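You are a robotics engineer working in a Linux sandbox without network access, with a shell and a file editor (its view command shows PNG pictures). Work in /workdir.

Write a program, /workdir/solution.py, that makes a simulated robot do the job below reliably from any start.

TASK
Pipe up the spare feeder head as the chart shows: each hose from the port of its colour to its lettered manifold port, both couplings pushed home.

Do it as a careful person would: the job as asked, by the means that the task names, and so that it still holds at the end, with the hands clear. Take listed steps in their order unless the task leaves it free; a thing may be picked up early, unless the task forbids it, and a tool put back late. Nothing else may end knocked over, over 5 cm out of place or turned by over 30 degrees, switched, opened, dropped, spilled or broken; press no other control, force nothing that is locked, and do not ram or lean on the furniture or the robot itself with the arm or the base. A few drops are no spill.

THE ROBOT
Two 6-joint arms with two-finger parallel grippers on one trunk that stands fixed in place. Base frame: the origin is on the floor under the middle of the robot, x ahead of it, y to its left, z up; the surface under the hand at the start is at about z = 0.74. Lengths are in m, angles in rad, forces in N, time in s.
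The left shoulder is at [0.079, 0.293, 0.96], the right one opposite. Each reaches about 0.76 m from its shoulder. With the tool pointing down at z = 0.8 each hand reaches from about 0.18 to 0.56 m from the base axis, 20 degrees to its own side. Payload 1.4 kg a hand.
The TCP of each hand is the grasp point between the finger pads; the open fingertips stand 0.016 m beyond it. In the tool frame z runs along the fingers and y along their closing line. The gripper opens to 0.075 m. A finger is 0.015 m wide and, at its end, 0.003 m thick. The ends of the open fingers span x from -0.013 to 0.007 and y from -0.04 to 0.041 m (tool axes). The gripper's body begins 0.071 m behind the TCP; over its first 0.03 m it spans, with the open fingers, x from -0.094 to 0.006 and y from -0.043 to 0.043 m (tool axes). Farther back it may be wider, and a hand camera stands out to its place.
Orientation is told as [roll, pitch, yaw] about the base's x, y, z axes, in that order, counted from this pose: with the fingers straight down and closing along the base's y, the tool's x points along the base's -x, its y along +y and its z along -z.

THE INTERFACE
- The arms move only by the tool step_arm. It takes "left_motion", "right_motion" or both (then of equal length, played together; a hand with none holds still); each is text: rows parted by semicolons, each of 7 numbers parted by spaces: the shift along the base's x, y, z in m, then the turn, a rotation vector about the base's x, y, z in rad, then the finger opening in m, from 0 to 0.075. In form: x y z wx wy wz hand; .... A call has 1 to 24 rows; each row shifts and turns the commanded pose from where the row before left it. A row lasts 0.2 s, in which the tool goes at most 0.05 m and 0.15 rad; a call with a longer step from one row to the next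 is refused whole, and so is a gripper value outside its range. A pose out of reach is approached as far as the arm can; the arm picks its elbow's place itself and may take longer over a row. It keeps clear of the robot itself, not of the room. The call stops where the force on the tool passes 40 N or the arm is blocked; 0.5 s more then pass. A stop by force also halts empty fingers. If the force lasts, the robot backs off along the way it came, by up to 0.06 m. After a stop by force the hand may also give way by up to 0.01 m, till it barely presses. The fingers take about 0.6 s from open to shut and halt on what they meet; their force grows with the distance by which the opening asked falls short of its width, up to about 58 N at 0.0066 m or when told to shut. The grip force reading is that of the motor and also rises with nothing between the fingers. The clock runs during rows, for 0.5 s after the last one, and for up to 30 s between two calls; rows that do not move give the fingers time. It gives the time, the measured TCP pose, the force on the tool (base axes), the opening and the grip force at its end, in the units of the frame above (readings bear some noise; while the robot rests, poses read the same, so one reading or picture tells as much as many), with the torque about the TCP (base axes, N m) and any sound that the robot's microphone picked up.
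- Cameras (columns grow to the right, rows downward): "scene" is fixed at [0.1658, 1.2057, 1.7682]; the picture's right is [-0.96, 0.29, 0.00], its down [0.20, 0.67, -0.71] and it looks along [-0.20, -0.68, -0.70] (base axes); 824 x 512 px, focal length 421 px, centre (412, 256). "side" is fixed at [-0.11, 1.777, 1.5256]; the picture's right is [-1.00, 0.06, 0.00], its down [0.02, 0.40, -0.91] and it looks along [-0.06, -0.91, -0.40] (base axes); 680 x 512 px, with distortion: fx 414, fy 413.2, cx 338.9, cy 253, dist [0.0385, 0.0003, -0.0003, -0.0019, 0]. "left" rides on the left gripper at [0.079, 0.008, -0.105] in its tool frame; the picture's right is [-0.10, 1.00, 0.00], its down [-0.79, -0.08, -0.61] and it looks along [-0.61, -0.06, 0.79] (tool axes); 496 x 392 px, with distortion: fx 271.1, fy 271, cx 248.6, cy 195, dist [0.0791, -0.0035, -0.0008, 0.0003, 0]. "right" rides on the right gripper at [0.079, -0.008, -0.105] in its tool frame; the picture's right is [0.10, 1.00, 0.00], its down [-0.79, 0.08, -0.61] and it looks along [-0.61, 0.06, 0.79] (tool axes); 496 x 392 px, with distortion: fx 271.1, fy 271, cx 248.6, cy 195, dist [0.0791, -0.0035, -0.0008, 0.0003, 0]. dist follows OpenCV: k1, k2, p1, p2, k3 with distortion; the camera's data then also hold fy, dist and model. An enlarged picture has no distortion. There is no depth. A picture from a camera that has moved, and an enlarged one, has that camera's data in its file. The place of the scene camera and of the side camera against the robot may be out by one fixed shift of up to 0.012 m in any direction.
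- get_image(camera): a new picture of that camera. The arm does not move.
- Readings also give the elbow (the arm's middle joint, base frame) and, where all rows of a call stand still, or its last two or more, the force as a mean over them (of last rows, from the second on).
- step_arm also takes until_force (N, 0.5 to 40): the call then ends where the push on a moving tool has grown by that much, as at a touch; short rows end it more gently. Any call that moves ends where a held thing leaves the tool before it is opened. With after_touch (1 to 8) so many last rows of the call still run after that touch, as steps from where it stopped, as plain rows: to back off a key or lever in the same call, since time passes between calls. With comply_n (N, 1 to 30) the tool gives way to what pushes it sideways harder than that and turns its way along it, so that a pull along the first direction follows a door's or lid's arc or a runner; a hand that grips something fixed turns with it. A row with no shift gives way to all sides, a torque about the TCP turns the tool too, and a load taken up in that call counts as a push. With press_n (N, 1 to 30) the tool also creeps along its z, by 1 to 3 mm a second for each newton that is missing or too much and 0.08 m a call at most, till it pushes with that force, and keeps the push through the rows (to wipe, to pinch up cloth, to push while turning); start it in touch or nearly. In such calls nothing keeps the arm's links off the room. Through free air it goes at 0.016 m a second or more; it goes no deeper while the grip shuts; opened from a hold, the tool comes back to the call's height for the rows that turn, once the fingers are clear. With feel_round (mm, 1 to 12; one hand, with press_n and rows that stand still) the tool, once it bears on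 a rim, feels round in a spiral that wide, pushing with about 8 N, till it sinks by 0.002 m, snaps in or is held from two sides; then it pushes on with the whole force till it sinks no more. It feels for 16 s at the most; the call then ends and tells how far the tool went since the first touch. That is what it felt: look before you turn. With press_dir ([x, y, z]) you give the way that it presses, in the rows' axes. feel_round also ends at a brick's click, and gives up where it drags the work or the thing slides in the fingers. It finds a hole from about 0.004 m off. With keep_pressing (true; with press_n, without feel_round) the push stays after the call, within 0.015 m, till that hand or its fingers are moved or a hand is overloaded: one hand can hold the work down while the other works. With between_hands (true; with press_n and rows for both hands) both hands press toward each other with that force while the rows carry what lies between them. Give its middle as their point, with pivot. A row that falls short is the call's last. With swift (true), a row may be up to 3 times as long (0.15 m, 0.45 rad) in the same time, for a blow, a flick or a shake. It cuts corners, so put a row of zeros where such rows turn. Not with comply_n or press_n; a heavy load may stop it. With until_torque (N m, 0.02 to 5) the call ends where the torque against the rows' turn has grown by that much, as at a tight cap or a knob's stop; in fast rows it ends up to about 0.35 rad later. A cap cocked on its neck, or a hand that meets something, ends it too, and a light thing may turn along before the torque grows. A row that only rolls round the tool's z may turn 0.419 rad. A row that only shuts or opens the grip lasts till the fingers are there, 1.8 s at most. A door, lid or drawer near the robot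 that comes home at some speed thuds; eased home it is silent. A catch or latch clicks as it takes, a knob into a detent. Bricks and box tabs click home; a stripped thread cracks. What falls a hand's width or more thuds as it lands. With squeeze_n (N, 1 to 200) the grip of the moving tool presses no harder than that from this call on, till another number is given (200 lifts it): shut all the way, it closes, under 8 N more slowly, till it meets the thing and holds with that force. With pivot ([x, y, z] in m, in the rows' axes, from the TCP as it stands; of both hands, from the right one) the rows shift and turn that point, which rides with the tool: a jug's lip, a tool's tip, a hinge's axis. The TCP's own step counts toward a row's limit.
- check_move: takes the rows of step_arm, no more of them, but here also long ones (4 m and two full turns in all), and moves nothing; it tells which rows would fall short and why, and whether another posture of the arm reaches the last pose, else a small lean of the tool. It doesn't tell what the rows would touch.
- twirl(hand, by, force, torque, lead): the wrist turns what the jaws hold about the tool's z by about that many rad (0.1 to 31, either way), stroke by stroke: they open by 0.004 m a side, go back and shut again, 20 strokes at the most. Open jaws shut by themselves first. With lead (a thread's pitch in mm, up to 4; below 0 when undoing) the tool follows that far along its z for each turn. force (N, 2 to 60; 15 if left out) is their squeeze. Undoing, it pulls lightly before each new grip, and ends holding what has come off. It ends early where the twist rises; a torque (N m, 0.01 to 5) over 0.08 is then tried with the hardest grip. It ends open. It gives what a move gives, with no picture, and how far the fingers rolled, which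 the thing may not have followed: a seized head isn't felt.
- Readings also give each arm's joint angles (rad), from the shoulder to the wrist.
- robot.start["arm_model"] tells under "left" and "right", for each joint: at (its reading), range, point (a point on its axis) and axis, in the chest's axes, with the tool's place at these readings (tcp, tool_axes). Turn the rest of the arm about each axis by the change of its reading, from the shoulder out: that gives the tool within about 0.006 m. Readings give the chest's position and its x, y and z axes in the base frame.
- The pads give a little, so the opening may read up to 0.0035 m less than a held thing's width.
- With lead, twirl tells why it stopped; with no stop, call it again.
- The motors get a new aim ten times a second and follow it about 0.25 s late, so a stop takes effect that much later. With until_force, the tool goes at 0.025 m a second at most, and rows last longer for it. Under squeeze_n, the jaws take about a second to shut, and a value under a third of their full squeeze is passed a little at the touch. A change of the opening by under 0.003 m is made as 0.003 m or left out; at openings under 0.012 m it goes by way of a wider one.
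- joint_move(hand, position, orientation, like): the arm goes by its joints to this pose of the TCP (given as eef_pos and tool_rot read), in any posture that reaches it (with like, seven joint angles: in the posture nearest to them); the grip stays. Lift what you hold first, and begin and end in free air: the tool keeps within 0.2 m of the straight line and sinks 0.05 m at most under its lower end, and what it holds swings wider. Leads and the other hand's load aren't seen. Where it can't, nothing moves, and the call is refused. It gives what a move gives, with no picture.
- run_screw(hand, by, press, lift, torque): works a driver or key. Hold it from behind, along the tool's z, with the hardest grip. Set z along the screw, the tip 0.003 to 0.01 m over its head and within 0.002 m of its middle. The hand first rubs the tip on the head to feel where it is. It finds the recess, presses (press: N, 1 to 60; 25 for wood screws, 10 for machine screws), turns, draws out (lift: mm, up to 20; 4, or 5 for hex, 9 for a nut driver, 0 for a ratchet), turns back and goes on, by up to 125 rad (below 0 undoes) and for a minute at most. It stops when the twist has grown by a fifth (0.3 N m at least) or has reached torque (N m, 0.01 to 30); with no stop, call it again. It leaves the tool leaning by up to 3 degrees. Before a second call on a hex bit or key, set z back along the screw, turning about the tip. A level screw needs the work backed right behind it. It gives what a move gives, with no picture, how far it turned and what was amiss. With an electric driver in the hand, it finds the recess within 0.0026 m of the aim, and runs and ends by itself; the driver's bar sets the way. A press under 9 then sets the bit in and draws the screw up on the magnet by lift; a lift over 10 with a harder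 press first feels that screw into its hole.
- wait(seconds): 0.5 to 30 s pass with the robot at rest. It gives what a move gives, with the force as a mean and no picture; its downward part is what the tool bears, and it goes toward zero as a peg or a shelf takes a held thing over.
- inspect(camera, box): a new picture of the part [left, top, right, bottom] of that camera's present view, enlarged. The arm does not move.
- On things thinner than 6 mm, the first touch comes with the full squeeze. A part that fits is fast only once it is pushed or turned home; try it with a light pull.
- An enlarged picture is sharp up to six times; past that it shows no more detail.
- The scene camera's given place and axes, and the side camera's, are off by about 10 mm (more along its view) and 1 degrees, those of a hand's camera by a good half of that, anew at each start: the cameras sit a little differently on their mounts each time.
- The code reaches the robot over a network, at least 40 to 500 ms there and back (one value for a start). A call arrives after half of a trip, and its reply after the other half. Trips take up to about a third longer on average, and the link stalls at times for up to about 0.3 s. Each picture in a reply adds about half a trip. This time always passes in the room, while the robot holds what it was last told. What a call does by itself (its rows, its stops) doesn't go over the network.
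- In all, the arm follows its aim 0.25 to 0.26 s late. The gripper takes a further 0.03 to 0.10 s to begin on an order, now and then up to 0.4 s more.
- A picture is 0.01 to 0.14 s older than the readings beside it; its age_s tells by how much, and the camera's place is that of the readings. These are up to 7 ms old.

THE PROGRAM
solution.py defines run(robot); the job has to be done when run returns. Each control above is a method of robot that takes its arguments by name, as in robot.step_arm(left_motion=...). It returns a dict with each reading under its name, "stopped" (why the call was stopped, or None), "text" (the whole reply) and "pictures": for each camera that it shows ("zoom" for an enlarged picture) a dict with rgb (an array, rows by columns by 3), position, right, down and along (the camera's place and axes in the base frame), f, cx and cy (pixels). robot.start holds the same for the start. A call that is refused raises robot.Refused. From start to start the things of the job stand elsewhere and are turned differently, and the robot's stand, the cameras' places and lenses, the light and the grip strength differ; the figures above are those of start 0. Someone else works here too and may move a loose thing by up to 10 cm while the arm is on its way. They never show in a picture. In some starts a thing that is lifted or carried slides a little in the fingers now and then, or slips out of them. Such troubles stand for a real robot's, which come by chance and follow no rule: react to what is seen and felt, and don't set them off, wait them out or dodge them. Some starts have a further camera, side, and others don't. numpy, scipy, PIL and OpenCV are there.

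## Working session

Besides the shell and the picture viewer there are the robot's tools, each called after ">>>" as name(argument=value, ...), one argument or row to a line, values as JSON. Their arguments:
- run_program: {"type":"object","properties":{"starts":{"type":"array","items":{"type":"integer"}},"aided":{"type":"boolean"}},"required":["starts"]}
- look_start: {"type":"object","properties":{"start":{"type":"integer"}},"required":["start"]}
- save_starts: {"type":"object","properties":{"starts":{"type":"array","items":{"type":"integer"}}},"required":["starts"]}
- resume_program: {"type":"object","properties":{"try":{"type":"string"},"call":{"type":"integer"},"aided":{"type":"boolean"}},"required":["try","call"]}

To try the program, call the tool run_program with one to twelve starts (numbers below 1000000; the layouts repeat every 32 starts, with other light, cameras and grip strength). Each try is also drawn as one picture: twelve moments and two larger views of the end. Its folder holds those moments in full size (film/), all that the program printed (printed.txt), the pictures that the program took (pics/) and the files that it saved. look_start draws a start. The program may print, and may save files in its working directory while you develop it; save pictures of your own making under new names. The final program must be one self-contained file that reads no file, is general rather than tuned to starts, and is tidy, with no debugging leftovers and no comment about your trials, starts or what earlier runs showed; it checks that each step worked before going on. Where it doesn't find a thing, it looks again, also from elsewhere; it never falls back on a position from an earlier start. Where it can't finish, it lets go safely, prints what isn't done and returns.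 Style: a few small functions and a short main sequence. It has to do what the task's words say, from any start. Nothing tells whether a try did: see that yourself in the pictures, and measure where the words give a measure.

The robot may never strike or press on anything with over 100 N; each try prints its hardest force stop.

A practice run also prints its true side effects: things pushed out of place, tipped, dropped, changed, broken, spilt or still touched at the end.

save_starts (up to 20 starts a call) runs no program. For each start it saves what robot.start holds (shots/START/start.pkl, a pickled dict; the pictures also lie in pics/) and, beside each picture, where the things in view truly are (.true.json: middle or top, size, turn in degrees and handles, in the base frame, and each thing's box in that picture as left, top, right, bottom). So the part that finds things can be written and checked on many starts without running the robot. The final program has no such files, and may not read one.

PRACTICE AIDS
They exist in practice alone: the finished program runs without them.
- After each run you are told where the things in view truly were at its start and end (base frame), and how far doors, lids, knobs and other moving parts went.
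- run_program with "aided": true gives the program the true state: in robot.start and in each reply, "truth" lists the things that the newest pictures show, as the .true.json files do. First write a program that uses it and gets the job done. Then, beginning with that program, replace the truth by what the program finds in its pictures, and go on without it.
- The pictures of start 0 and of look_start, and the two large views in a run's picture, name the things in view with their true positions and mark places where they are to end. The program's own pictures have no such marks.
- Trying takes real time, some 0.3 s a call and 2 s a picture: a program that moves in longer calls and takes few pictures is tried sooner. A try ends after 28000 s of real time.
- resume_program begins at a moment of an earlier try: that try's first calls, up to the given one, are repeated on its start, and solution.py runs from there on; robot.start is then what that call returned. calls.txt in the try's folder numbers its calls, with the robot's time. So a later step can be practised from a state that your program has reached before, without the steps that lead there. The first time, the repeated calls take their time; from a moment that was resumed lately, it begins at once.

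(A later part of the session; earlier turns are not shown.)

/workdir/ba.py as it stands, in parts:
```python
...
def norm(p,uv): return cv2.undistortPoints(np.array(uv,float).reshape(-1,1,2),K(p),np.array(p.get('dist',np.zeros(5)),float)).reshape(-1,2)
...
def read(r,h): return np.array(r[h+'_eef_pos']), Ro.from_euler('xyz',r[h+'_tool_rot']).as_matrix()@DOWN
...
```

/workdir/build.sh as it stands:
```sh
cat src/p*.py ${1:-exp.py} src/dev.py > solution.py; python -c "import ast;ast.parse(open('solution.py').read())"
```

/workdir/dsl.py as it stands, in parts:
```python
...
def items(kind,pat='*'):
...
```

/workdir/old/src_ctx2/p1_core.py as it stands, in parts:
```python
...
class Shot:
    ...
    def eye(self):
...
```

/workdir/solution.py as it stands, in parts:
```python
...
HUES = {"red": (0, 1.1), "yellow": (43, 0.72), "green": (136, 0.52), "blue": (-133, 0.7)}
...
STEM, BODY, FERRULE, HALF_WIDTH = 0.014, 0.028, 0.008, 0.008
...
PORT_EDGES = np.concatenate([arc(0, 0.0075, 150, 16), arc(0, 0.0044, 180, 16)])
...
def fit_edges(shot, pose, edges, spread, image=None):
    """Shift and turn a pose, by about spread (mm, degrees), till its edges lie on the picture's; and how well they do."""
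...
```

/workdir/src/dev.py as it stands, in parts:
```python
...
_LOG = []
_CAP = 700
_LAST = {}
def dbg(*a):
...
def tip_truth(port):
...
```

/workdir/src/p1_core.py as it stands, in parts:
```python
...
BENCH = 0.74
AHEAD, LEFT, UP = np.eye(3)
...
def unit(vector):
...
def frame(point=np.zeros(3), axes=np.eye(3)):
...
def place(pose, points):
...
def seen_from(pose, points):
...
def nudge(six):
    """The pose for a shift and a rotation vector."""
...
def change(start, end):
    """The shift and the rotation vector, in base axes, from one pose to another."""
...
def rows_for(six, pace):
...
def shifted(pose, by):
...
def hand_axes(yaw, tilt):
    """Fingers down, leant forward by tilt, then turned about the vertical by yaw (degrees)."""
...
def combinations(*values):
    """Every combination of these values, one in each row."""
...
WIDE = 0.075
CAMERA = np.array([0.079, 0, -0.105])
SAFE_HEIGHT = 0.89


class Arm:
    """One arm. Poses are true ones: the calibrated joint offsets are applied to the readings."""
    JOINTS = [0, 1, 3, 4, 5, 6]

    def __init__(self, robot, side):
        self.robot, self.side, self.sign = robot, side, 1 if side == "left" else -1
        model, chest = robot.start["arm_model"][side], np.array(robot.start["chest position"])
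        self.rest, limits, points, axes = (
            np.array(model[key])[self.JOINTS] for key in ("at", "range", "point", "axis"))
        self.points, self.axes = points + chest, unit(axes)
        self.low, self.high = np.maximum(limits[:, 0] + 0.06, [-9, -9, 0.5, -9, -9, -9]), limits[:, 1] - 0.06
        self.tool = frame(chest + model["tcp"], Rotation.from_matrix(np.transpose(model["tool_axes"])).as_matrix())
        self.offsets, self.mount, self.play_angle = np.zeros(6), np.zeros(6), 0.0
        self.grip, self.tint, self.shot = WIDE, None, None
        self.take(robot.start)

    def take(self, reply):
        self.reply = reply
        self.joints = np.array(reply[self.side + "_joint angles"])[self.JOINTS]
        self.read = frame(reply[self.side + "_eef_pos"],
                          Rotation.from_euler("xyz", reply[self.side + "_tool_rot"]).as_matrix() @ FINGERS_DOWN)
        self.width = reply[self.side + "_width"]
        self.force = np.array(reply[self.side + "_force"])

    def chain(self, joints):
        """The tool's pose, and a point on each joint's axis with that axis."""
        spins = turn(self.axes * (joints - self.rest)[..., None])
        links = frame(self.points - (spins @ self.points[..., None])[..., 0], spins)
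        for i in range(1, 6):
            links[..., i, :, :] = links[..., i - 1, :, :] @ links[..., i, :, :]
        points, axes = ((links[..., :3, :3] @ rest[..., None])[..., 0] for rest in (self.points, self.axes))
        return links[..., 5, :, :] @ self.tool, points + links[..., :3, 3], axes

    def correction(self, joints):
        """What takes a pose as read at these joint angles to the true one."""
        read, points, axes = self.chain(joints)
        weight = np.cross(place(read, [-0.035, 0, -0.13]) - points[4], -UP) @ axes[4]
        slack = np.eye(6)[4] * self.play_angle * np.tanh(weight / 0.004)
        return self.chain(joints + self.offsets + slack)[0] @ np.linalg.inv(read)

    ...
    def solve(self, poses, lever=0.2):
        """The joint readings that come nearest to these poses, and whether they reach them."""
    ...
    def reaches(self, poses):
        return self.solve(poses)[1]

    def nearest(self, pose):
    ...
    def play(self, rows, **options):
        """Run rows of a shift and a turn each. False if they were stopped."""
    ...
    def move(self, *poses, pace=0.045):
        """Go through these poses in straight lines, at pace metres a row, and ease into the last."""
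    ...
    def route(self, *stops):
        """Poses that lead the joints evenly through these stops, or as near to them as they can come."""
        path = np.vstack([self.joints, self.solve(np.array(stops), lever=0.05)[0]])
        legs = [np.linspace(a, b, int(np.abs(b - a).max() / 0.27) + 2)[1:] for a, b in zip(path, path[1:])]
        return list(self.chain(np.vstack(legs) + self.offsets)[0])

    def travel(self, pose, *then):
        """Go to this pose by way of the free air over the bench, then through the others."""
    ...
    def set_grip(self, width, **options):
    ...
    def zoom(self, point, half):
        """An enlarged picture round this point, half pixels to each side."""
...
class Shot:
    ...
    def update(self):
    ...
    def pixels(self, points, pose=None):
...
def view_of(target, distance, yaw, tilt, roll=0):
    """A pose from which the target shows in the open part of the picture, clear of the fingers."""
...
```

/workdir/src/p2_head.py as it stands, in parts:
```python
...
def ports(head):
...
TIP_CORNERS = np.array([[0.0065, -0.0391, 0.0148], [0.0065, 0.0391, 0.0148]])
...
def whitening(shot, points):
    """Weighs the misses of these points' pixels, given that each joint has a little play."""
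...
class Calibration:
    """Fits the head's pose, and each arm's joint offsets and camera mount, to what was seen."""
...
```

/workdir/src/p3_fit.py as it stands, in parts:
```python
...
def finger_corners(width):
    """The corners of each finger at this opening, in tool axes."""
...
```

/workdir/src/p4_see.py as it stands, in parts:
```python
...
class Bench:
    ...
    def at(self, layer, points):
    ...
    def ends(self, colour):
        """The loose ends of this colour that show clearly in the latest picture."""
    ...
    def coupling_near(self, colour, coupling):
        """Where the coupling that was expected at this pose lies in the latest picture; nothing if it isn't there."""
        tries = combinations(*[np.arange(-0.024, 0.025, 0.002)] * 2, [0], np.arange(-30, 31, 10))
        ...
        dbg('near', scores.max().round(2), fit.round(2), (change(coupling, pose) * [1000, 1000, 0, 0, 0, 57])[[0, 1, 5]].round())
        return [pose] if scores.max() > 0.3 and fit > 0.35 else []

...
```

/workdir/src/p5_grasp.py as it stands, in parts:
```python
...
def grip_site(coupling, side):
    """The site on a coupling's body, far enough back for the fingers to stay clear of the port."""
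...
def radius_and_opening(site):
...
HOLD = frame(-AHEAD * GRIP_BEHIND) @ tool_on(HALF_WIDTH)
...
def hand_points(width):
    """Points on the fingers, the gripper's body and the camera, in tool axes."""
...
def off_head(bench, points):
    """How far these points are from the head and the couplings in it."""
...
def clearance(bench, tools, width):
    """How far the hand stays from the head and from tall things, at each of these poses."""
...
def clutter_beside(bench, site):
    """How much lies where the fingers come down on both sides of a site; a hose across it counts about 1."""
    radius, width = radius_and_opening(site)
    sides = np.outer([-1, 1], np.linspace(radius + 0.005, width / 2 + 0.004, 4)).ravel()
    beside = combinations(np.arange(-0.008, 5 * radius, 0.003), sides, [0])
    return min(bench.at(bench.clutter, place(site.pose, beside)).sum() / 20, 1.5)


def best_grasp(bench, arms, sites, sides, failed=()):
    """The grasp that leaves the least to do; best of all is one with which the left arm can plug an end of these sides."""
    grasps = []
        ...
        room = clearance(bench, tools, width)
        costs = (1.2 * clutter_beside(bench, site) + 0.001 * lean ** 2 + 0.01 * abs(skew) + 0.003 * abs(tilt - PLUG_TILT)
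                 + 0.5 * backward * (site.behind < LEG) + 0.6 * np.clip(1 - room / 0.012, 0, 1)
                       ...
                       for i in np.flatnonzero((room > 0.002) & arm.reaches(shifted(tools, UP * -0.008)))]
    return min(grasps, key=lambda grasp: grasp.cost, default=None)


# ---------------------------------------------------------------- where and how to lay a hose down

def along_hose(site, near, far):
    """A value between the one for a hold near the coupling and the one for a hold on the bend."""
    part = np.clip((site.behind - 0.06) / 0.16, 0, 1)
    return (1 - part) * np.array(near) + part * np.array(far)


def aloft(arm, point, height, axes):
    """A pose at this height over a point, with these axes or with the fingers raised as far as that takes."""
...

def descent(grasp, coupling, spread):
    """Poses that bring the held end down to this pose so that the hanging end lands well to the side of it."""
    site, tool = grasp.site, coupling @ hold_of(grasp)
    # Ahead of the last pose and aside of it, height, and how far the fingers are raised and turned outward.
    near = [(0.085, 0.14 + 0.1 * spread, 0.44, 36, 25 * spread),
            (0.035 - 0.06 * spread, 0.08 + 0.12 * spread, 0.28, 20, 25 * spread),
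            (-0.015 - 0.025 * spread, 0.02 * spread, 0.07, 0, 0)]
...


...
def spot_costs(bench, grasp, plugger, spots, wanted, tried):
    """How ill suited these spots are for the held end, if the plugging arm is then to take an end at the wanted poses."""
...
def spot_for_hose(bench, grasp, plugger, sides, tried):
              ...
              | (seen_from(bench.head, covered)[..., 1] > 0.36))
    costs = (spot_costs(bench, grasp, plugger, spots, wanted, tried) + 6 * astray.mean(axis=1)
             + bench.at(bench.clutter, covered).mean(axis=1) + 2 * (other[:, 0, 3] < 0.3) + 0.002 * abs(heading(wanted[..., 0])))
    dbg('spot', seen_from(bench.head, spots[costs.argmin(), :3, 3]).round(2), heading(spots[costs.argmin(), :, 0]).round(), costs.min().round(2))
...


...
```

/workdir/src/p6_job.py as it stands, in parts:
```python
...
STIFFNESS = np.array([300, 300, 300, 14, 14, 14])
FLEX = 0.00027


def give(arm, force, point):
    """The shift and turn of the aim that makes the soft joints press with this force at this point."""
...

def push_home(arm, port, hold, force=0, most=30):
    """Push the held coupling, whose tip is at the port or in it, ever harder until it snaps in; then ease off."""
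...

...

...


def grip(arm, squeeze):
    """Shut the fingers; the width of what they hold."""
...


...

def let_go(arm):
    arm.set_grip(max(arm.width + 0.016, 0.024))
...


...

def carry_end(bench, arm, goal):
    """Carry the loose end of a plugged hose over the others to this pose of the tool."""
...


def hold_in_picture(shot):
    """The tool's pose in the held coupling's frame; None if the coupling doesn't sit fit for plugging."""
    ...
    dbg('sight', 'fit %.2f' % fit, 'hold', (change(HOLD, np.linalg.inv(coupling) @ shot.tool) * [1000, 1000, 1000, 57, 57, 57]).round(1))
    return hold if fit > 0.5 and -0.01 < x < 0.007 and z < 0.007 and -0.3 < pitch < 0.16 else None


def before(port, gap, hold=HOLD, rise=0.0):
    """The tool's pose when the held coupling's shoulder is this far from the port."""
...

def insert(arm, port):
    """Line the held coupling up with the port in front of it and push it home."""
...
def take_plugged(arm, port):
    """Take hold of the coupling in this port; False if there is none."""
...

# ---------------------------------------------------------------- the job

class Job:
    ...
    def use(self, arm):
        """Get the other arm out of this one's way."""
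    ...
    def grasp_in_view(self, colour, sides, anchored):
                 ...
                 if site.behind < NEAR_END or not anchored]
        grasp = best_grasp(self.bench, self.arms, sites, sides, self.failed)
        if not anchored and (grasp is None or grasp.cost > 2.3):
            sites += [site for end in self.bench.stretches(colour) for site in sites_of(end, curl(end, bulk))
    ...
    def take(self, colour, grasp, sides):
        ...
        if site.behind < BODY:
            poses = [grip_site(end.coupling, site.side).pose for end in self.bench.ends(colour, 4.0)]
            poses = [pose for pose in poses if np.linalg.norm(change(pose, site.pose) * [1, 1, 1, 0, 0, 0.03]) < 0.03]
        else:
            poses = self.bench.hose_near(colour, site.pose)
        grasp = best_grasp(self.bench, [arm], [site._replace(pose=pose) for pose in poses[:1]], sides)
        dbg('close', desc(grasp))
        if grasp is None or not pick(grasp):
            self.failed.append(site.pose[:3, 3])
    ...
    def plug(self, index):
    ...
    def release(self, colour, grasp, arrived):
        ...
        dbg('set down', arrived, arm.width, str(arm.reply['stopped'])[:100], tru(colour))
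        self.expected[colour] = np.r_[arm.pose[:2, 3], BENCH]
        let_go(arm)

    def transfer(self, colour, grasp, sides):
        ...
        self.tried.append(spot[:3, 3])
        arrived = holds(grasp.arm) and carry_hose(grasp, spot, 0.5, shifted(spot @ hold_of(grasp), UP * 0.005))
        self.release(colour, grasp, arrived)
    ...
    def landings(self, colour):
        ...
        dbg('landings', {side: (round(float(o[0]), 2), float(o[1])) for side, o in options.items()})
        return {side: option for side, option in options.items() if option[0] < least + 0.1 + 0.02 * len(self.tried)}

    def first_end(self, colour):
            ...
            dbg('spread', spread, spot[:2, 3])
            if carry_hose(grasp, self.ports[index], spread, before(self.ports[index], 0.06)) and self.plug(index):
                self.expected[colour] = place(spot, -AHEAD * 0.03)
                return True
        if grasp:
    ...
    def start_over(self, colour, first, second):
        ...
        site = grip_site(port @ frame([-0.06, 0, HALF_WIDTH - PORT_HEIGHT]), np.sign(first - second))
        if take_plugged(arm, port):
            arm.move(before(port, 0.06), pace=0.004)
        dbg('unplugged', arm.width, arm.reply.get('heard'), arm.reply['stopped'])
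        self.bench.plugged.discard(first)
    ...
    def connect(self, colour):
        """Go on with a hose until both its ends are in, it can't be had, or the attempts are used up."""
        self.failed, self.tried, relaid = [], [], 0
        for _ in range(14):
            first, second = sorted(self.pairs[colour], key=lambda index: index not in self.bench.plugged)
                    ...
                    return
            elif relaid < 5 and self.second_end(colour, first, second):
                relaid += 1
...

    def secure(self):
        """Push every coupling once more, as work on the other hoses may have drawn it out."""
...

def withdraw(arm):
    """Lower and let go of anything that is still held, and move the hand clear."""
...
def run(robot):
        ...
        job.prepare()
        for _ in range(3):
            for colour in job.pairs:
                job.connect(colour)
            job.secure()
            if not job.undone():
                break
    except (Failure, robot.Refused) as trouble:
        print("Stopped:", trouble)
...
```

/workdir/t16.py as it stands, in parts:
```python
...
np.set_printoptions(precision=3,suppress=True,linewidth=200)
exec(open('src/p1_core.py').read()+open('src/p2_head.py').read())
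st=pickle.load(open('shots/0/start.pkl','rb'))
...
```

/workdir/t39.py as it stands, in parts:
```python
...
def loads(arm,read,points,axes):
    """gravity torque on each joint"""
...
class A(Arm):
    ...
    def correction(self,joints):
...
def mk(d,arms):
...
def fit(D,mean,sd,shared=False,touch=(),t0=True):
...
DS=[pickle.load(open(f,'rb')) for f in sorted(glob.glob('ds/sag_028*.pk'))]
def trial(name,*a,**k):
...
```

```bash
cd /workdir && cat > t41.py <<'EOF'
"""which calibration views pin down the pick height and the tip's depth best"""
from t39 import *
D=DS[0];rb=types.SimpleNamespace(start=D['start']);head0=frame([0.481,0.173,0.78])
def crowd(P):
    x,y,z=np.moveaxis((P@np.r_[CAMERA,1])[...,:3],-1,0);return 0.208-0.5*np.maximum(abs(y)-0.35,0)-np.maximum(z-0.99,0)-x
side=sys.argv[1]
a=A(rb,side);a.t0=loads(a,*a.chain(np.array([0,0.9,1.5,0.3,1.57,0])));arms=[a,a]
s0=mk(next(s for s,i,p in D['sight'] if s['side']==side),arms);cam=np.linalg.inv(s0.tool_read)@s0.read
T=[(mk(s,arms),p) for s,p in D['tips'] if s['side']==side]
def shot(pose):
    j,ok=a.solve(pose);r=a.chain(j)[0];s=copy(s0);s.joints,s.tool_read,s.read=j,r,r@cam;s.update();return s,ok
def setv(v):
    a.offsets,a.mount,a.play_angle,a.sag=v[4:10],v[10:16],v[16],v[17:23];return head0@nudge(np.r_[v[:3],0,0,v[3]])
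def jac(f):
    b=f(setv(np.zeros(23)));J=np.array([(f(setv(1e-5*e))-b)/1e-5 for e in np.eye(23)]).T;setv(np.zeros(23));return J
def info(view):
    pose=view_of(place(head0,LEFT*view[0]),*view[1:]) if len(view)==5 else view
    s,ok=shot(pose)
    if not ok or crowd(pose)>-0.01: return None
    pts=place(pose,hand_points(0.0))
    if pts[:,2].min()<0.835 or (pts[pts[:,0]>0.45][:,2]<0.86).any(): return None
    P=ports(head0);px=s.pixels(P);ray=unit(P-s.eye)
    vis=(px>12).all(1)&(px[:,0]<484)&(px[:,1]<380)&(ray[:,0]>0.55)
    hull=cv2.convexHull(np.float32(s.pixels(place(s.tool,finger_corners(0).reshape(-1,3)))))
    vis&=np.array([cv2.pointPolygonTest(hull,tuple(map(float,p)),True)<-12 for p in px])
    if vis.sum()<5 or not 0<vis[2:7].sum()<vis.sum(): return None
    def f(h): s.update();return s.pixels(ports(h)[vis]).ravel()
    J=whitening(s,P[vis])@jac(f);return J.T@J,vis.sum(),pose[:3,3]
prior=np.diag(1/np.r_[.1,.1,.0004,.1,Calibration.SPREAD,1e-6,.0007,.001,.003,1e-6,1e-6]**2)
J=jac(lambda h:np.concatenate([s.pixels(place(s.tool_read,TIP_CORNERS),s.read@nudge(a.mount)).ravel()/s.focal[0]/0.001 for s,p in T]));prior+=J.T@J
if side=='right': prior[:4,:4]+=np.diag(1/np.array([.003,.003,1,.005])**2)
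def tgt(pose):
    s,_=shot(pose);return jac(lambda h:(a.correction(s.joints)@s.tool_read)[:3,3]),jac(lambda h:seen_from(h,(a.correction(s.joints)@s.tool_read)[:3,3]))
Q=[tgt(frame([x,y,0.752],hand_axes(w,30)))[0][2] for x,y,w in ([(.33,-.2,-30),(.4,-.05,-30),(.4,.25,0),(.4,.42,30),(.62,.15,0),(.58,.42,0)] if side=='left' else [(.5,-.15,0),(.6,-.2,0),(.35,-.15,0)])]
if side=='left': Q+=[tgt(head0@frame([-.02,y,0])@HOLD)[1][0] for y in (.185,.09,-.23)]
Q=np.array(Q)
def sd(I): return np.sqrt(np.diag(Q@np.linalg.solve(I,Q.T)))*1000
first=info(frame([0.32,0.19,0.95],hand_axes(0,25)))[0] if side=='left' else 0
old=[info(v) for v in Calibration.VIEWS[side]];print([None if o is None else o[1] for o in old])
print('now',sd(prior+first+sum(o[0] for o in old[:6] if o)).round(1))
C={}
for v in combinations([.14,.07,0,-.08,-.15,-.2] if side=='left' else [-.08,-.15,-.2],[.2,.26,.33],[-45,-25,0,25,45],[20,30,40],[-45,0,45]):
    r=info(tuple(v))
    if r: C[tuple(v.round(2).tolist())]=r
print(len(C));I=prior+first
for k in range(8):
    v=min(C,key=lambda v:(sd(I+C[v][0])**2).sum());r=C.pop(v);I=I+r[0];print(v,r[1],r[2],sd(I).round(1))
EOF
export OMP_NUM_THREADS=1 OPENBLAS_NUM_THREADS=1; time (python t41.py left > /tmp/l.txt 2>&1 & python t41.py right; wait); cat /tmp/l.txt
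```

```text
[np.int64(7), np.int64(7), np.int64(5), None, None, np.int64(6), np.int64(5), np.int64(7)]
now [1.  1.3 1. ]
73
(-0.2, 0.26, -25.0, 20.0, 0.0) 5 [ 0.432 -0.004  0.909] [1.3 1.5 1.4]
(-0.08, 0.26, 45.0, 40.0, 45.0) 7 [0.412 0.03  0.884] [1.  1.3 1. ]
(-0.15, 0.26, -25.0, 30.0, -45.0) 7 [0.412 0.05  0.898] [0.8 1.  1. ]
(-0.2, 0.33, 25.0, 30.0, 45.0) 7 [ 0.362 -0.059  0.947] [0.8 1.  0.8]
(-0.15, 0.26, -25.0, 20.0, 0.0) 5 [0.432 0.046 0.909] [0.7 0.9 0.8]
(-0.08, 0.26, 25.0, 20.0, 45.0) 5 [0.432 0.075 0.909] [0.7 0.8 0.8]
(-0.15, 0.26, -25.0, 40.0, -45.0) 8 [0.394 0.058 0.884] [0.7 0.8 0.8]
(-0.2, 0.33, 0.0, 30.0, 0.0) 7 [ 0.353 -0.027  0.943] [0.7 0.8 0.8]
[np.int64(7), np.int64(6), np.int64(9), np.int64(6), None, np.int64(9), np.int64(5), None]
now [1.7 1.2 0.8 0.9 1.8 1.5 1.3 1.1 1.3]
196
(-0.2, 0.26, 0.0, 20.0, 0.0) 5 [ 0.427 -0.027  0.909] [1.6 1.3 1.2 1.2 1.7 1.5 3.4 3.1 2.3]
(0.0, 0.26, -25.0, 40.0, -45.0) 8 [0.394 0.208 0.884] [1.5 1.2 1.  1.  1.6 1.3 1.5 1.3 1.9]
(-0.08, 0.26, 45.0, 40.0, 45.0) 7 [0.412 0.03  0.884] [1.2 0.9 0.9 0.9 1.2 1.1 1.5 1.3 1.4]
(0.07, 0.26, -45.0, 40.0, -45.0) 6 [0.412 0.306 0.884] [1.1 0.9 0.8 0.8 1.2 1.  1.2 1.  1.3]
(-0.2, 0.26, -45.0, 30.0, -45.0) 5 [0.425 0.022 0.898] [1.1 0.8 0.8 0.7 1.1 0.9 1.1 1.  1.1]
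(0.14, 0.26, 45.0, 40.0, 45.0) 6 [0.412 0.25  0.884] [1.1 0.8 0.7 0.7 1.1 0.9 1.  0.9 1. ]
(-0.08, 0.26, 45.0, 30.0, 45.0) 6 [0.425 0.044 0.898] [1.  0.7 0.7 0.7 1.  0.8 1.  0.9 1. ]
(-0.15, 0.26, 0.0, 40.0, -45.0) 7 [0.388 0.018 0.884] [1.  0.7 0.7 0.7 1.  0.8 0.9 0.8 0.8]
real	0m6.660s
user	0m10.012s
sys	0m0.181s
```

```bash
cd /workdir && cat > t42.py <<'EOF'
from t39 import *
z=np.zeros(6)
for m in ([[0,1.3,1.8,4,0,0],[0,2,0,4,0,0]],[[0,1.3,1.8,10,0,0],[0,2,2,6,0,0]])[int(sys.argv[1])]:
    Z,E,P=trial(str(m),np.array(m)/1000,z,shared=True)
    print([round(float(np.percentile(x,85)),1) for x in Z],[round(float(np.percentile(x,10)),1) for x in Z],[round(float(x.min()),1) for x in E])
EOF
export OMP_NUM_THREADS=1 OPENBLAS_NUM_THREADS=1; time (python t42.py 0 & python t42.py 1; wait)
```

```text
[0, 1.3, 1.8, 4, 0, 0] cost 113.0 dz pct [-1.1  0.9  2.2  3.4  5.9] e [-6.4 -4.  -2.2 -0.7  0.8] sag [-0.   1.3  1.8  4.  -0.  -0. ] [0. 0. 0. 0. 0. 0.]
[0, 1.3, 1.8, 10, 0, 0] cost 112.8 dz pct [-1.1  0.9  2.2  3.4  6. ] e [-6.1 -3.9 -2.  -0.6  1. ] sag [-0.   1.3  1.8 10.  -0.  -0. ] [0. 0. 0. 0. 0. 0.]
[2.9, 3.5, 3.3, 4.3, 6.0, 4.5, 3.0, 3.2, 3.1, 2.2, 3.3, 4.2] [0.5, -0.8, 0.0, 0.7, 3.1, 2.0, -0.1, 0.9, -0.1, -2.0, -0.0, 0.3] [-5.2, -2.4, -3.0, -6.7, -2.1, -2.2, -3.2, -4.0, -6.4, -3.0, -2.6, -5.2]
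[0, 2, 0, 4, 0, 0] cost 114.7 dz pct [-2.7  0.3  1.4  2.6  5.2] e [-7.1 -4.7 -2.5 -1.2  0.3] sag [-0.  2. -0.  4. -0. -0.] [0. 0. 0. 0. 0. 0.]
[2.3, 3.0, 2.1, 3.2, 4.9, 3.3, 2.5, 2.1, 2.2, 1.5, 2.4, 3.0] [-0.5, -1.9, -0.5, 0.3, 2.8, 1.2, -1.1, 0.2, -0.6, -4.0, -1.3, -0.1] [-6.4, -2.5, -3.1, -7.5, -2.4, -2.5, -3.8, -4.4, -6.6, -3.3, -3.2, -5.8]
[3.0, 3.4, 3.2, 4.4, 6.0, 4.6, 3.0, 3.1, 3.2, 2.2, 3.3, 4.2] [0.6, -0.9, -0.0, 0.7, 3.3, 2.1, -0.1, 0.9, -0.0, -2.0, -0.1, 0.4] [-5.2, -2.2, -2.8, -6.5, -1.9, -2.0, -3.1, -3.9, -6.1, -2.8, -2.6, -5.1]
[0, 2, 2, 6, 0, 0] cost 114.6 dz pct [-2.8  0.7  1.9  3.1  5.8] e [-6.1 -3.8 -2.1 -0.6  1.1] sag [-0.  2.  2.  6. -0. -0.] [0. 0. 0. 0. 0. 0.]
[3.1, 3.4, 2.4, 3.5, 5.4, 3.8, 3.2, 2.8, 2.4, 2.2, 2.4, 3.3] [-0.3, -1.6, 0.3, 1.1, 3.3, 1.2, -1.0, 0.5, 0.0, -4.2, -1.4, 0.1] [-4.7, -2.4, -3.0, -6.4, -2.3, -2.2, -3.0, -3.8, -6.2, -2.9, -2.2, -5.0]
real	0m26.725s
user	0m52.090s
sys	0m0.140s
```

```bash
cd /workdir && cat > t42.py <<'EOF'
import t39
from t39 import *
def correction(self,joints):
    read,points,axes=self.chain(joints)
    levers=(np.cross(place(read,[-0.035,0,-0.13])-points,-UP)*axes).sum(axis=1)
    slack=self.sag*levers+np.eye(6)[4]*self.play_angle*np.tanh(levers[4]/0.004)
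    return self.chain(joints+self.offsets+slack)[0]@np.linalg.inv(read)
A.correction=correction
z=np.zeros(6)
for m in ([[0,40,35,60,0,0],[0,45,20,60,0,0]],[[0,35,50,60,0,0],[0,40,40,0,0,0]])[int(sys.argv[1])]:
    Z,E,P=trial(str(m),np.array(m)/1000,z,shared=True)
    print([round(float(np.percentile(x,85)),1) for x in Z],[round(float(np.percentile(x,10)),1) for x in Z],[round(float(x.min()),1) for x in E])
if sys.argv[1]=='0':
    O=[[a.offsets for a in fit(D,np.array([0,40,35,60,0,0])/1000,z,shared=True)[0]] for D in DS];print(np.degrees(np.mean(O,0)),np.degrees(np.std(O,0)))
EOF
export OMP_NUM_THREADS=1 OPENBLAS_NUM_THREADS=1; time (python t42.py 0 & python t42.py 1; wait)
```

```text
[0, 40, 35, 60, 0, 0] cost 113.4 dz pct [-1.5  1.1  2.2  3.5  6. ] e [-6.3 -4.  -2.2 -0.8  0.9] sag [-0. 40. 35. 60. -0. -0.] [0. 0. 0. 0. 0. 0.]
[0, 35, 50, 60, 0, 0] cost 113.4 dz pct [-1.1  1.4  2.5  3.8  6.3] e [-5.9 -3.8 -2.1 -0.5  1.2] sag [ 0. 35. 50. 60.  0.  0.] [0. 0. 0. 0. 0. 0.]
[3.1, 3.8, 3.0, 4.0, 5.8, 4.3, 3.3, 2.9, 3.4, 2.5, 3.2, 3.8] [0.6, -1.0, 0.3, 1.1, 3.6, 2.0, -0.2, 1.0, 0.2, -2.6, -0.2, 0.8] [-5.4, -2.5, -3.0, -6.6, -2.2, -2.2, -3.2, -4.0, -6.3, -3.1, -2.6, -5.1]
[0, 45, 20, 60, 0, 0] cost 113.7 dz pct [-1.9  0.9  2.   3.2  5.7] e [-6.6 -4.2 -2.3 -0.9  0.6] sag [ 0. 45. 20. 60.  0.  0.] [0. 0. 0. 0. 0. 0.]
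[3.3, 4.0, 3.3, 4.4, 6.1, 4.7, 3.5, 3.1, 3.7, 2.7, 3.5, 4.1] [1.0, -0.7, 0.5, 1.3, 3.8, 2.3, 0.2, 1.2, 0.5, -2.1, 0.1, 1.0] [-4.9, -2.4, -3.0, -6.2, -2.1, -2.1, -3.0, -3.8, -6.2, -3.0, -2.4, -4.9]
[0, 40, 40, 0, 0, 0] cost 113.9 dz pct [-1.6  1.2  2.3  3.6  6.1] e [-6.3 -4.1 -2.3 -0.8  0.8] sag [ 0. 40. 40.  0.  0.  0.] [0. 0. 0. 0. 0. 0.]
[3.1, 4.0, 3.0, 4.0, 5.8, 4.3, 3.4, 3.0, 3.4, 2.5, 3.2, 3.8] [0.5, -0.9, 0.4, 1.1, 3.6, 2.1, -0.1, 1.0, 0.3, -2.7, -0.2, 0.8] [-5.1, -2.6, -3.1, -6.7, -2.4, -2.3, -3.2, -4.1, -6.5, -3.2, -2.6, -5.2]
[2.8, 3.5, 2.7, 3.7, 5.6, 3.9, 3.0, 2.6, 3.0, 2.2, 2.9, 3.5] [0.1, -1.3, 0.1, 0.9, 3.4, 1.8, -0.5, 0.8, -0.0, -3.1, -0.6, 0.6] [-5.8, -2.5, -3.1, -6.9, -2.3, -2.3, -3.5, -4.2, -6.4, -3.2, -2.9, -5.4]
[[ 0.262 -0.898 -0.361  0.564 -0.352 -0.59 ]
 [-0.526 -0.457 -0.693  1.765 -0.047 -1.026]] [[1.201 0.381 0.365 2.276 1.323 2.057]
 [1.229 0.643 0.807 2.041 1.239 2.994]]
real	0m13.258s
user	0m22.454s
sys	0m0.148s
```

```bash
cd /workdir && python - <<'EOF'
import re
def sub(f,a,b):
    s=open(f).read();assert s.count(a)==1,(f,a,s.count(a));open(f,'w').write(s.replace(a,b))
f='src/p1_core.py'
sub(f,'''SAFE_HEIGHT = 0.89

''','''SAFE_HEIGHT = 0.89
# How much each joint gives, unseen by its reading, for each metre that the hand reaches out from it.
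SAG = np.array([0, 0.04, 0.035, 0, 0, 0])


def crowding(poses):
    """How much farther ahead each of these poses has to be for the hand's camera to clear the robot's chest."""
    x, y, z = np.moveaxis((poses @ np.r_[CAMERA, 1])[..., :3], -1, 0)
    return np.maximum(0.208 - 0.5 * np.maximum(abs(y) - 0.35, 0) - np.maximum(z - 0.99, 0) - x, 0)

''')
sub(f,'self.grip, self.tint, self.shot = WIDE, None, None','self.grip, self.tint, self.shot, self.sounds = WIDE, None, None, ""')
sub(f,'''        self.reply = reply
        self.joints''','''        self.reply = reply
        self.sounds += str(reply.get("heard") or "")
        self.joints''')
sub(f,'''    def chain(self, joints):''','''    def heard(self, sound):
        """Whether this sound has come since it was last asked for."""
        came, self.sounds = sound in self.sounds, self.sounds.replace(sound, "")
        return came

    def chain(self, joints):''')
sub(f,'''        weight = np.cross(place(read, [-0.035, 0, -0.13]) - points[4], -UP) @ axes[4]
        slack = np.eye(6)[4] * self.play_angle * np.tanh(weight / 0.004)
''','''        levers = (np.cross(place(read, [-0.035, 0, -0.13]) - points, -UP) * axes).sum(axis=1)
        slack = SAG * (levers - 0.27) + np.eye(6)[4] * self.play_angle * np.tanh(levers[4] / 0.004)
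''')
sub(f,'return self.solve(poses)[1]\n','return self.solve(poses)[1] & (crowding(poses) == 0)\n')
sub(f,'''        return list(self.chain(np.vstack(legs) + self.offsets)[0])
''','''        poses = self.chain(np.vstack(legs) + self.offsets)[0]
        return list(shifted(poses, np.outer(crowding(poses), AHEAD)))
''')

f='src/p4_see.py'
sub(f,'scores.max() > 0.3 and fit > 0.35','scores.max() > 0.25 and fit > 0.35')

f='src/p5_grasp.py'
sub(f,'''    """How much lies where the fingers come down on both sides of a site; a hose across it counts about 1."""
    radius, width = radius_and_opening(site)
    sides = np.outer([-1, 1], np.linspace(radius + 0.005, width / 2 + 0.004, 4)).ravel()
    beside = combinations(np.arange(-0.008, 5 * radius, 0.003), sides, [0])
    return min(bench.at(bench.clutter, place(site.pose, beside)).sum() / 20, 1.5)
''','''    """How much lies where the fingers come down, right and left of a site; a hose across it counts about 0.5 on each side."""
    radius, width = radius_and_opening(site)
    beside = combinations(np.arange(-0.008, 5 * radius, 0.003), np.linspace(radius + 0.005, width / 2 + 0.004, 4), [0])
    return [bench.at(bench.clutter, place(site.pose, beside * [1, side, 1])).sum() / 20 for side in (-1, 1)]
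''')
sub(f,'def best_grasp(bench, arms, sites, sides, failed=()):','def best_grasp(bench, arms, sites, sides, failed=(), anchored=False):')
sub(f,'''        costs = (1.2 * clutter_beside(bench, site) + 0.001 * lean ** 2''','''        clutter = min(sum(clutter_beside(bench, site)), 1.5) * (2.4 if site.behind > BODY else 0.5 if anchored else 1.2)
        costs = (clutter + 0.001 * lean ** 2''')
sub(f,'''    return min(grasps, key=lambda grasp: grasp.cost, default=None)
''','''    return min(grasps, key=lambda grasp: grasp.cost, default=None)


def freer_side(bench, grasp):
    """The shift from which to come down on a coupling, so that a hose close by it is nudged aside and not caught."""
    right, left = clutter_beside(bench, grasp.site)
    aside = 0.025 * np.sign(right - left) * grasp.site.pose[:3, 1]
    room = clearance(bench, shifted(grasp.tool, UP * 0.035 + aside), radius_and_opening(grasp.site)[1])
    return aside * (grasp.site.behind < BODY and abs(right - left) > 0.3 and room > 0.004)
''')
sub(f,'''def descent(grasp, coupling, spread):
    """Poses that bring the held end down to this pose so that the hanging end lands well to the side of it."""''',
'''def descent(grasp, coupling, spread=0.5, back=0.0):
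    """Poses that bring the held end down to this pose so that the hanging end lands well aside, and this much farther back."""''')
sub(f,'''    near = [(0.085, 0.14 + 0.1 * spread, 0.44, 36, 25 * spread),
            (0.035 - 0.06 * spread, ''','''    near = [(0.085 - back, 0.14 + 0.1 * spread, 0.44, 36, 25 * spread),
            (0.035 - back - 0.06 * spread, ''')
sub(f,'''    costs = (spot_costs(bench, grasp, plugger, spots, wanted, tried) + 6 * astray.mean(axis=1)
''','''    touchdown = place(spots, along_hose(site, [[-0.02, 0.2, 0]], [[0, 0.04, 0]]) * [1, site.side, 1])[:, 0]
    tight = np.clip(np.maximum(0.07 - off_head(bench, touchdown), 0.31 - touchdown[:, 0]) / 0.04, 0, 1)
    costs = (spot_costs(bench, grasp, plugger, spots, wanted, tried) + 6 * astray.mean(axis=1) + 1.5 * tight
''')

f='src/p6_job.py'
s=open(f).read()
a=s.index('def push_home');b=s.index('def grip(')
s=s[:a]+'''def tip_of(arm, hold):
    return place(arm.pose @ np.linalg.inv(hold), AHEAD * STEM)


def push(arm, port, hold, forces):
    """Push the held coupling, at the port or in it, with each force in turn for as long as it yields; then ease off.

    Tells whether it snapped home, and whether it went deeper than the lightest push takes it.
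    """
    def go(*aims):
        nonlocal aim
        ran = arm.play([row for old, new in zip((aim, *aims), aims) for row in rows_for(new - old, 0.012)])
        aim = aims[-1] if ran else change(start, arm.read)
        return ran

    inward, start, aim = np.r_[port[:3, 0], 0, 0, 0], arm.read, np.zeros(6)
    first = mouth = depth = seen_from(port, tip_of(arm, hold))[0]
    lead, trim, step = 0.0, np.zeros(6), 0
    arm.heard("snap")
    for _ in range(len(forces) + 10):
        force, last = forces[step], depth
        lead = max(lead, depth + 0.002 - first)
        trim[2] += 0.00025 * np.clip(arm.force[2], -4, 4)
        steady, peak = (lead * inward + trim + give(arm, part * inward[:3], tip_of(arm, hold)) for part in (min(force, 15), force))
        pressing = go(*([peak, peak + 0.001 * inward, peak + 0.002 * inward, steady] if force > 15 else [steady]))
        depth = seen_from(port, tip_of(arm, hold))[0] - FLEX * min(force, 15) * pressing
        mouth = depth if force <= 3 else mouth
        step += depth - last < 0.0015
        dbg('push', force, 'tip', (seen_from(port, tip_of(arm, hold)) * 1000).round(1), 'depth %.1f' % (depth * 1000), arm.force, pressing, 'SNAP' * ('snap' in arm.sounds))
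        if "snap" in arm.sounds or step == len(forces) or (force == 12 and depth - mouth < 0.0025):
            break
    go((depth - first) * inward)
    dbg('eased', arm.force, 'in %.1f' % (1000 * (depth - mouth)))
    return arm.heard("snap"), depth - mouth >= 0.0025


def draw_out(arm, port, force):
    """Draw the held coupling straight back from this port, which holds it with about this force."""
    pull = give(arm, -force * port[:3, 0], port[:3, 3])
    arm.play(rows_for(pull, 0.008) + rows_for(np.r_[-0.05 * port[:3, 0], 0, 0, 0], 0.006) + rows_for(-pull, 0.008))
    dbg('drawn', arm.width, arm.sounds, arm.reply['stopped'])
    arm.heard("pop")


'''+s[b:]
a=s.index('def let_go');b=s.index('def carry_end')
s=s[:a]+'''def let_go(arm, wider=0.0):
    """Open the fingers and lift them clear, opening them this much wider on the way."""
    arm.set_grip(max(arm.width + 0.016, 0.024))
    arm.grip += wider
    arm.move(shifted(arm.pose, UP * 0.07), pace=0.025)


def feel_down(arm, tool):
    """Lower the open fingers from just over this pose till they touch; False if something keeps them well above it."""
    # The lower finger of a leaning hand rises as it shuts, and the hand has to follow it down.
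    drop = UP * 0.009 * abs(tool[2, 1])
    for _ in range(2):
        arm.play([np.r_[UP * -0.002, 0, 0, 0]] * 11, until_force=5)
        dbg('down', (change(tool, arm.pose) * [1000, 1000, 1000, 57, 57, 57]).round(1), arm.force, bool(arm.reply['stopped']))
        miss = change(tool, arm.pose)[:3] - drop
        if miss[2] < 0.008:
            break
    # If the bench is higher than was thought, what was seen on it lies nearer the camera.
    ray = tool[:3, 3] - arm.shot.eye
    shift = (0.75 * np.clip(miss[2], -0.004, 0.006) * ray / ray[2] - 0.5 * miss) * [1, 1, 0]
    return miss[2] < 0.012 and arm.play([np.r_[row, 0, 0, 0] for row in (UP * 0.005, shift, UP * -0.0035, UP * -0.002 - drop)])


def pick(bench, grasp):
    """Go down to the bench and take hold; False if the fingers find nothing or something else."""
    arm, tool, aside = grasp.arm, grasp.tool, freer_side(bench, grasp)
    squeeze, least, most = (200, 0.013, 0.019) if grasp.site.behind < BODY else (40, 0.002, 0.009)
    dbg('aside', aside, np.round(clutter_beside(bench, grasp.site), 1))
    if (arm.travel(shifted(tool, UP * 0.1 + aside), shifted(tool, UP * 0.042 + aside))
            and arm.move(shifted(tool, UP * 0.02), shifted(tool, UP * 0.011), pace=0.012)
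            and feel_down(arm, tool) and least < grip(arm, squeeze) < most):
        return True
    dbg('bad width', arm.width, arm.reply['stopped'])
    let_go(arm)
    return False


def carry_hose(grasp, stops, goal):
    """Lift a loose hose till all of it hangs free, and bring it down through these stops to this pose of the tool."""
    arm, start = grasp.arm, grasp.arm.pose
    height = max(0.56 - 0.8 * grasp.site.behind, 0.37)
    ascent = [aloft(arm, start[:3, 3], part * height, start[:3, :3]) for part in (0.3, 0.5, 0.75, 1)]
    over = aloft(arm, stops[0][:3, 3], height, stops[0][:3, :3])
    return (arm.move(shifted(start, UP * 0.04), *arm.route(*ascent, over), pace=0.03)
            and arm.move(*arm.route(*stops), goal, pace=0.025))


'''+s[b:]
s=s.replace("-0.01 < x < 0.007 and z","-0.01 < x < 0.0115 and z")
a=s.index('def insert');b=s.index('# ---------------------------------------------------------------- the job')
s=s[:a]+'''def take_plugged(arm, port, gap=0.004):
    """Take hold of the coupling whose shoulder is this far from this port; False if there is none."""
    arm.move(before(port, gap), pace=0.008)
    dbg('regrip', tip_truth(port), arm.reply['stopped'])
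    return grip(arm, 200) > 0.012


def hover(arm, port):
    """Bring the open fingers just over the coupling in this port."""
    arm.grip = 0.032
    arm.travel(shifted(before(port, 0.004), UP * 0.07), shifted(before(port, 0.004), UP * 0.02))


def line_up(arm, port, hold, rise):
    """Bring the tip of the held coupling to the port's mouth. Gives the port and the hold as they were seen, or None."""
    if not arm.move(before(port, 0.046, hold), pace=0.008) or arm.width < 0.012:
        return None
    shot = arm.zoom(place(port, -AHEAD * 0.05), 66)
    hold = hold_in_picture(shot)
    if hold is None:
        return None
    seen, fit = fit_edges(shot, port, PORT_EDGES, [3, 2, 2, 0, 0, 0])
    dbg('ring', '%.2f' % fit, (change(port, seen)[:3] * 1000).round(1))
    port = seen if fit > 0.6 else port
    arm.move(before(port, STEM + 0.010, hold, rise), pace=0.008)
    arm.move(before(port, STEM + 0.004, hold, rise), pace=0.003)
    dbg('at', (seen_from(port, tip_of(arm, hold)) * 1000).round(1), tip_truth(port))
    return port, hold


def insert(arm, port):
    """Enter the held coupling into the port in front of it and push it home."""
    hold = HOLD
    for rise in (0.001, 0.0025, -0.0005, 0.001, 0.004):
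        sighted = line_up(arm, port, hold, rise)
        if sighted is None:
            return False
        seen, hold = sighted
        # Fingers that are far forward on the coupling would meet the port before it is home.
        home, entered = push(arm, seen, hold, LIGHT if change(HOLD, hold)[0] > 0.007 else LIGHT + FIRM)
        if entered and not home:
            gap, hold = STEM + 0.002 - seen_from(seen, tip_of(arm, hold))[0], HOLD
            arm.set_grip(0.032)
            home = take_plugged(arm, seen, gap) and push(arm, seen, hold, FIRM)[0]
        if home:
            return True
        draw_out(arm, port, 5 * entered)
    return False


def press_home(arm, port):
    """Push the coupling in this port, with a new hold each time, till it goes no deeper; False if there is none."""
    hover(arm, port)
    for _ in range(3):
        if not take_plugged(arm, port):
            return False
        if not any(push(arm, port, HOLD, [23])):
            break
        arm.set_grip(0.032)
    return True


'''+s[b:]
s=s.replace("FLEX = 0.00027\n","FLEX = 0.00027\n# The forces that enter a coupling into its port, and those that snap it home.\nLIGHT, FIRM = [0, 3, 6, 9, 12], [15, 19, 23, 26, 26]\n")
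open(f,'w').write(s)
sub(f,'''        grasp = best_grasp(self.bench, self.arms, sites, sides, self.failed)
        if not anchored''','''        grasp = best_grasp(self.bench, self.arms, sites, sides, self.failed, anchored)
        if not anchored''')
sub(f,'''            poses = [grip_site(end.coupling, site.side).pose for end in self.bench.ends(colour, 4.0)]
            poses = [pose for pose in poses if np.linalg.norm(change(pose, site.pose) * [1, 1, 1, 0, 0, 0.03]) < 0.03]
''','''            poses = [grip_site(pose, site.side).pose for pose in self.bench.coupling_near(colour, site.pose @ site.coupling)]
''')
sub(f,'for pose in poses[:1]], sides)','for pose in poses], sides)')
sub(f,'not pick(grasp)','not pick(self.bench, grasp)')
sub(f,'''        self.expected[colour] = np.r_[arm.pose[:2, 3], BENCH]
        let_go(arm)''','''        self.expected[colour] = np.r_[arm.pose[:2, 3], BENCH]
        let_go(arm, wider=0.03 * arrived)''')
sub(f,'carry_hose(grasp, spot, 0.5, shifted(','carry_hose(grasp, descent(grasp, spot), shifted(')
sub(f,'0.02 * len(self.tried)','0.01 * len(self.tried)')
sub(f,'''            if carry_hose(grasp, self.ports[index], spread, before(self.ports[index], 0.06)) and self.plug(index):
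                self.expected[colour] = place(spot, -AHEAD * 0.03)
''','''            port = self.ports[index]
            if carry_hose(grasp, descent(grasp, port, spread, 0.06), before(port, 0.06)) and self.plug(index):
                self.expected[colour] = spot[:3, 3] + LEFT * grasp.site.side * 0.04
''')
sub(f,'''        if take_plugged(arm, port):
            arm.move(before(port, 0.06), pace=0.004)
''','''        hover(arm, port)
        if take_plugged(arm, port):
            draw_out(arm, port, 10)
''')
sub(f,'for _ in range(14):','for _ in range(18):')
sub(f,'relaid < 5','relaid < 4')
s=open(f).read()
a=s.index('    def secure');b=s.index('def withdraw')
s=s[:a]+'''    def popped(self):
        """Whether a coupling was heard to come out of its port."""
        return any([arm.heard("pop") for arm in self.arms])

    def secure(self):
        """Push every coupling once more, as work on the other hoses may have drawn it out."""
        arm = self.use(self.plugger)
        for _ in range(3):
            for index in sorted(self.bench.plugged):
                if not press_home(arm, self.ports[index]):
                    self.bench.plugged.discard(index)
                let_go(arm)
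                dbg('secured', index, index in self.bench.plugged, tip_truth(self.ports[index]))
            if not self.popped():
                return

    def undone(self):
        """The colours of the hoses that aren't in at both ends, in the order of work."""
        if not self.pairs:
            return [*HUES, "white"]
        return [colour for colour, pair in self.pairs.items() if set(pair) - self.bench.plugged]

    def pipe_up(self):
        """Connect hose after hose; one that doesn't get done is tried again after the others."""
        setbacks = dict.fromkeys(self.pairs, 0)
        for _ in range(14):
            colour = min(self.undone(), key=setbacks.get, default=None)
            if colour is None or setbacks[colour] == 3:
                return
            self.connect(colour)
            setbacks[colour] += colour in self.undone()
            if self.popped() or not self.undone():
                self.secure()


'''+s[b:]
s=s.replace('''        for _ in range(3):
            for colour in job.pairs:
                job.connect(colour)
            job.secure()
            if not job.undone():
                break
''','''        job.pipe_up()
''')
open(f,'w').write(s)
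sub('src/dev.py','_CAP = 700','_CAP = 900')
EOF
sh build.sh && python -m pyflakes solution.py 2>&1 | head; cat t7.py
```

```text
python3.13: No module named pyflakes
from dsl import *
from lay import truth
import sys
G=code();globals().update(G);G['dbg']=lambda*a:0
for s in range(int(sys.argv[1]),32,2):
    rb=types.SimpleNamespace(start=pickle.load(open(f'shots/{s}/start.pkl','rb')));A=[Arm(rb,'left'),Arm(rb,'right')]
    T=truth(s);o=[t for t in T if 'coupling' not in t['name'] and 'hose' not in t['name']][0]
    ref={'end cone':(0.483,-0.605),'jogger pad':(0.323,0.685),'thumb nut':(0.387,0.647)}[o['name']]
    C=np.array([0.478,0.172])+np.array(o['centre'][:2])-ref
    b=Bench(frame([*C,0.78]));b.known[:]=True;b.sort_out();out=[]
    for c,sides in (('red',[-1,1]),('white',[1]),('yellow',[1]),('blue',[-1]),('green',[-1])):
        H=[h for h in T if h['name']==c+' hose'][0];P=[]
        for t in [t for t in T if t['name']==c+' coupling']:
            a=t['yaw']+90
            if (about(UP,a)@AHEAD)[:2]@(np.array(t['centre'][:2])-H['centre'][:2])<0:a+=180
            P.append(frame([*t['centre'][:2],0.748],about(UP,a))@frame([0.011,0,0]))
        sites=[]
        for p,q in (P,P[::-1]):
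            sd=np.sign(seen_from(p,q[:3,3])[1]);d=0.036+0.006*np.arange(60);a=np.clip((d-0.204)/0.03,0,np.pi)
            pts=np.c_[-np.minimum(d,0.204)-0.03*np.sin(a)+np.maximum(d-0.204-0.03*np.pi,0),sd*0.03*(1-np.cos(a)),np.full(60,-0.0047)]
            sites+=sites_of(End(p,place(p,pts)),sd)
        g=best_grasp(b,A,sites,sides)
        out.append('%s:%s'%(c[0],'NONE' if g is None else 'P' if g.plugs else '%s%.1f/%d/l%d'%(g.arm.side[0],g.cost,g.site.behind*1000,np.degrees(np.arcsin(abs(g.tool[2,1])))+.5)))
    print(s,*out)
```

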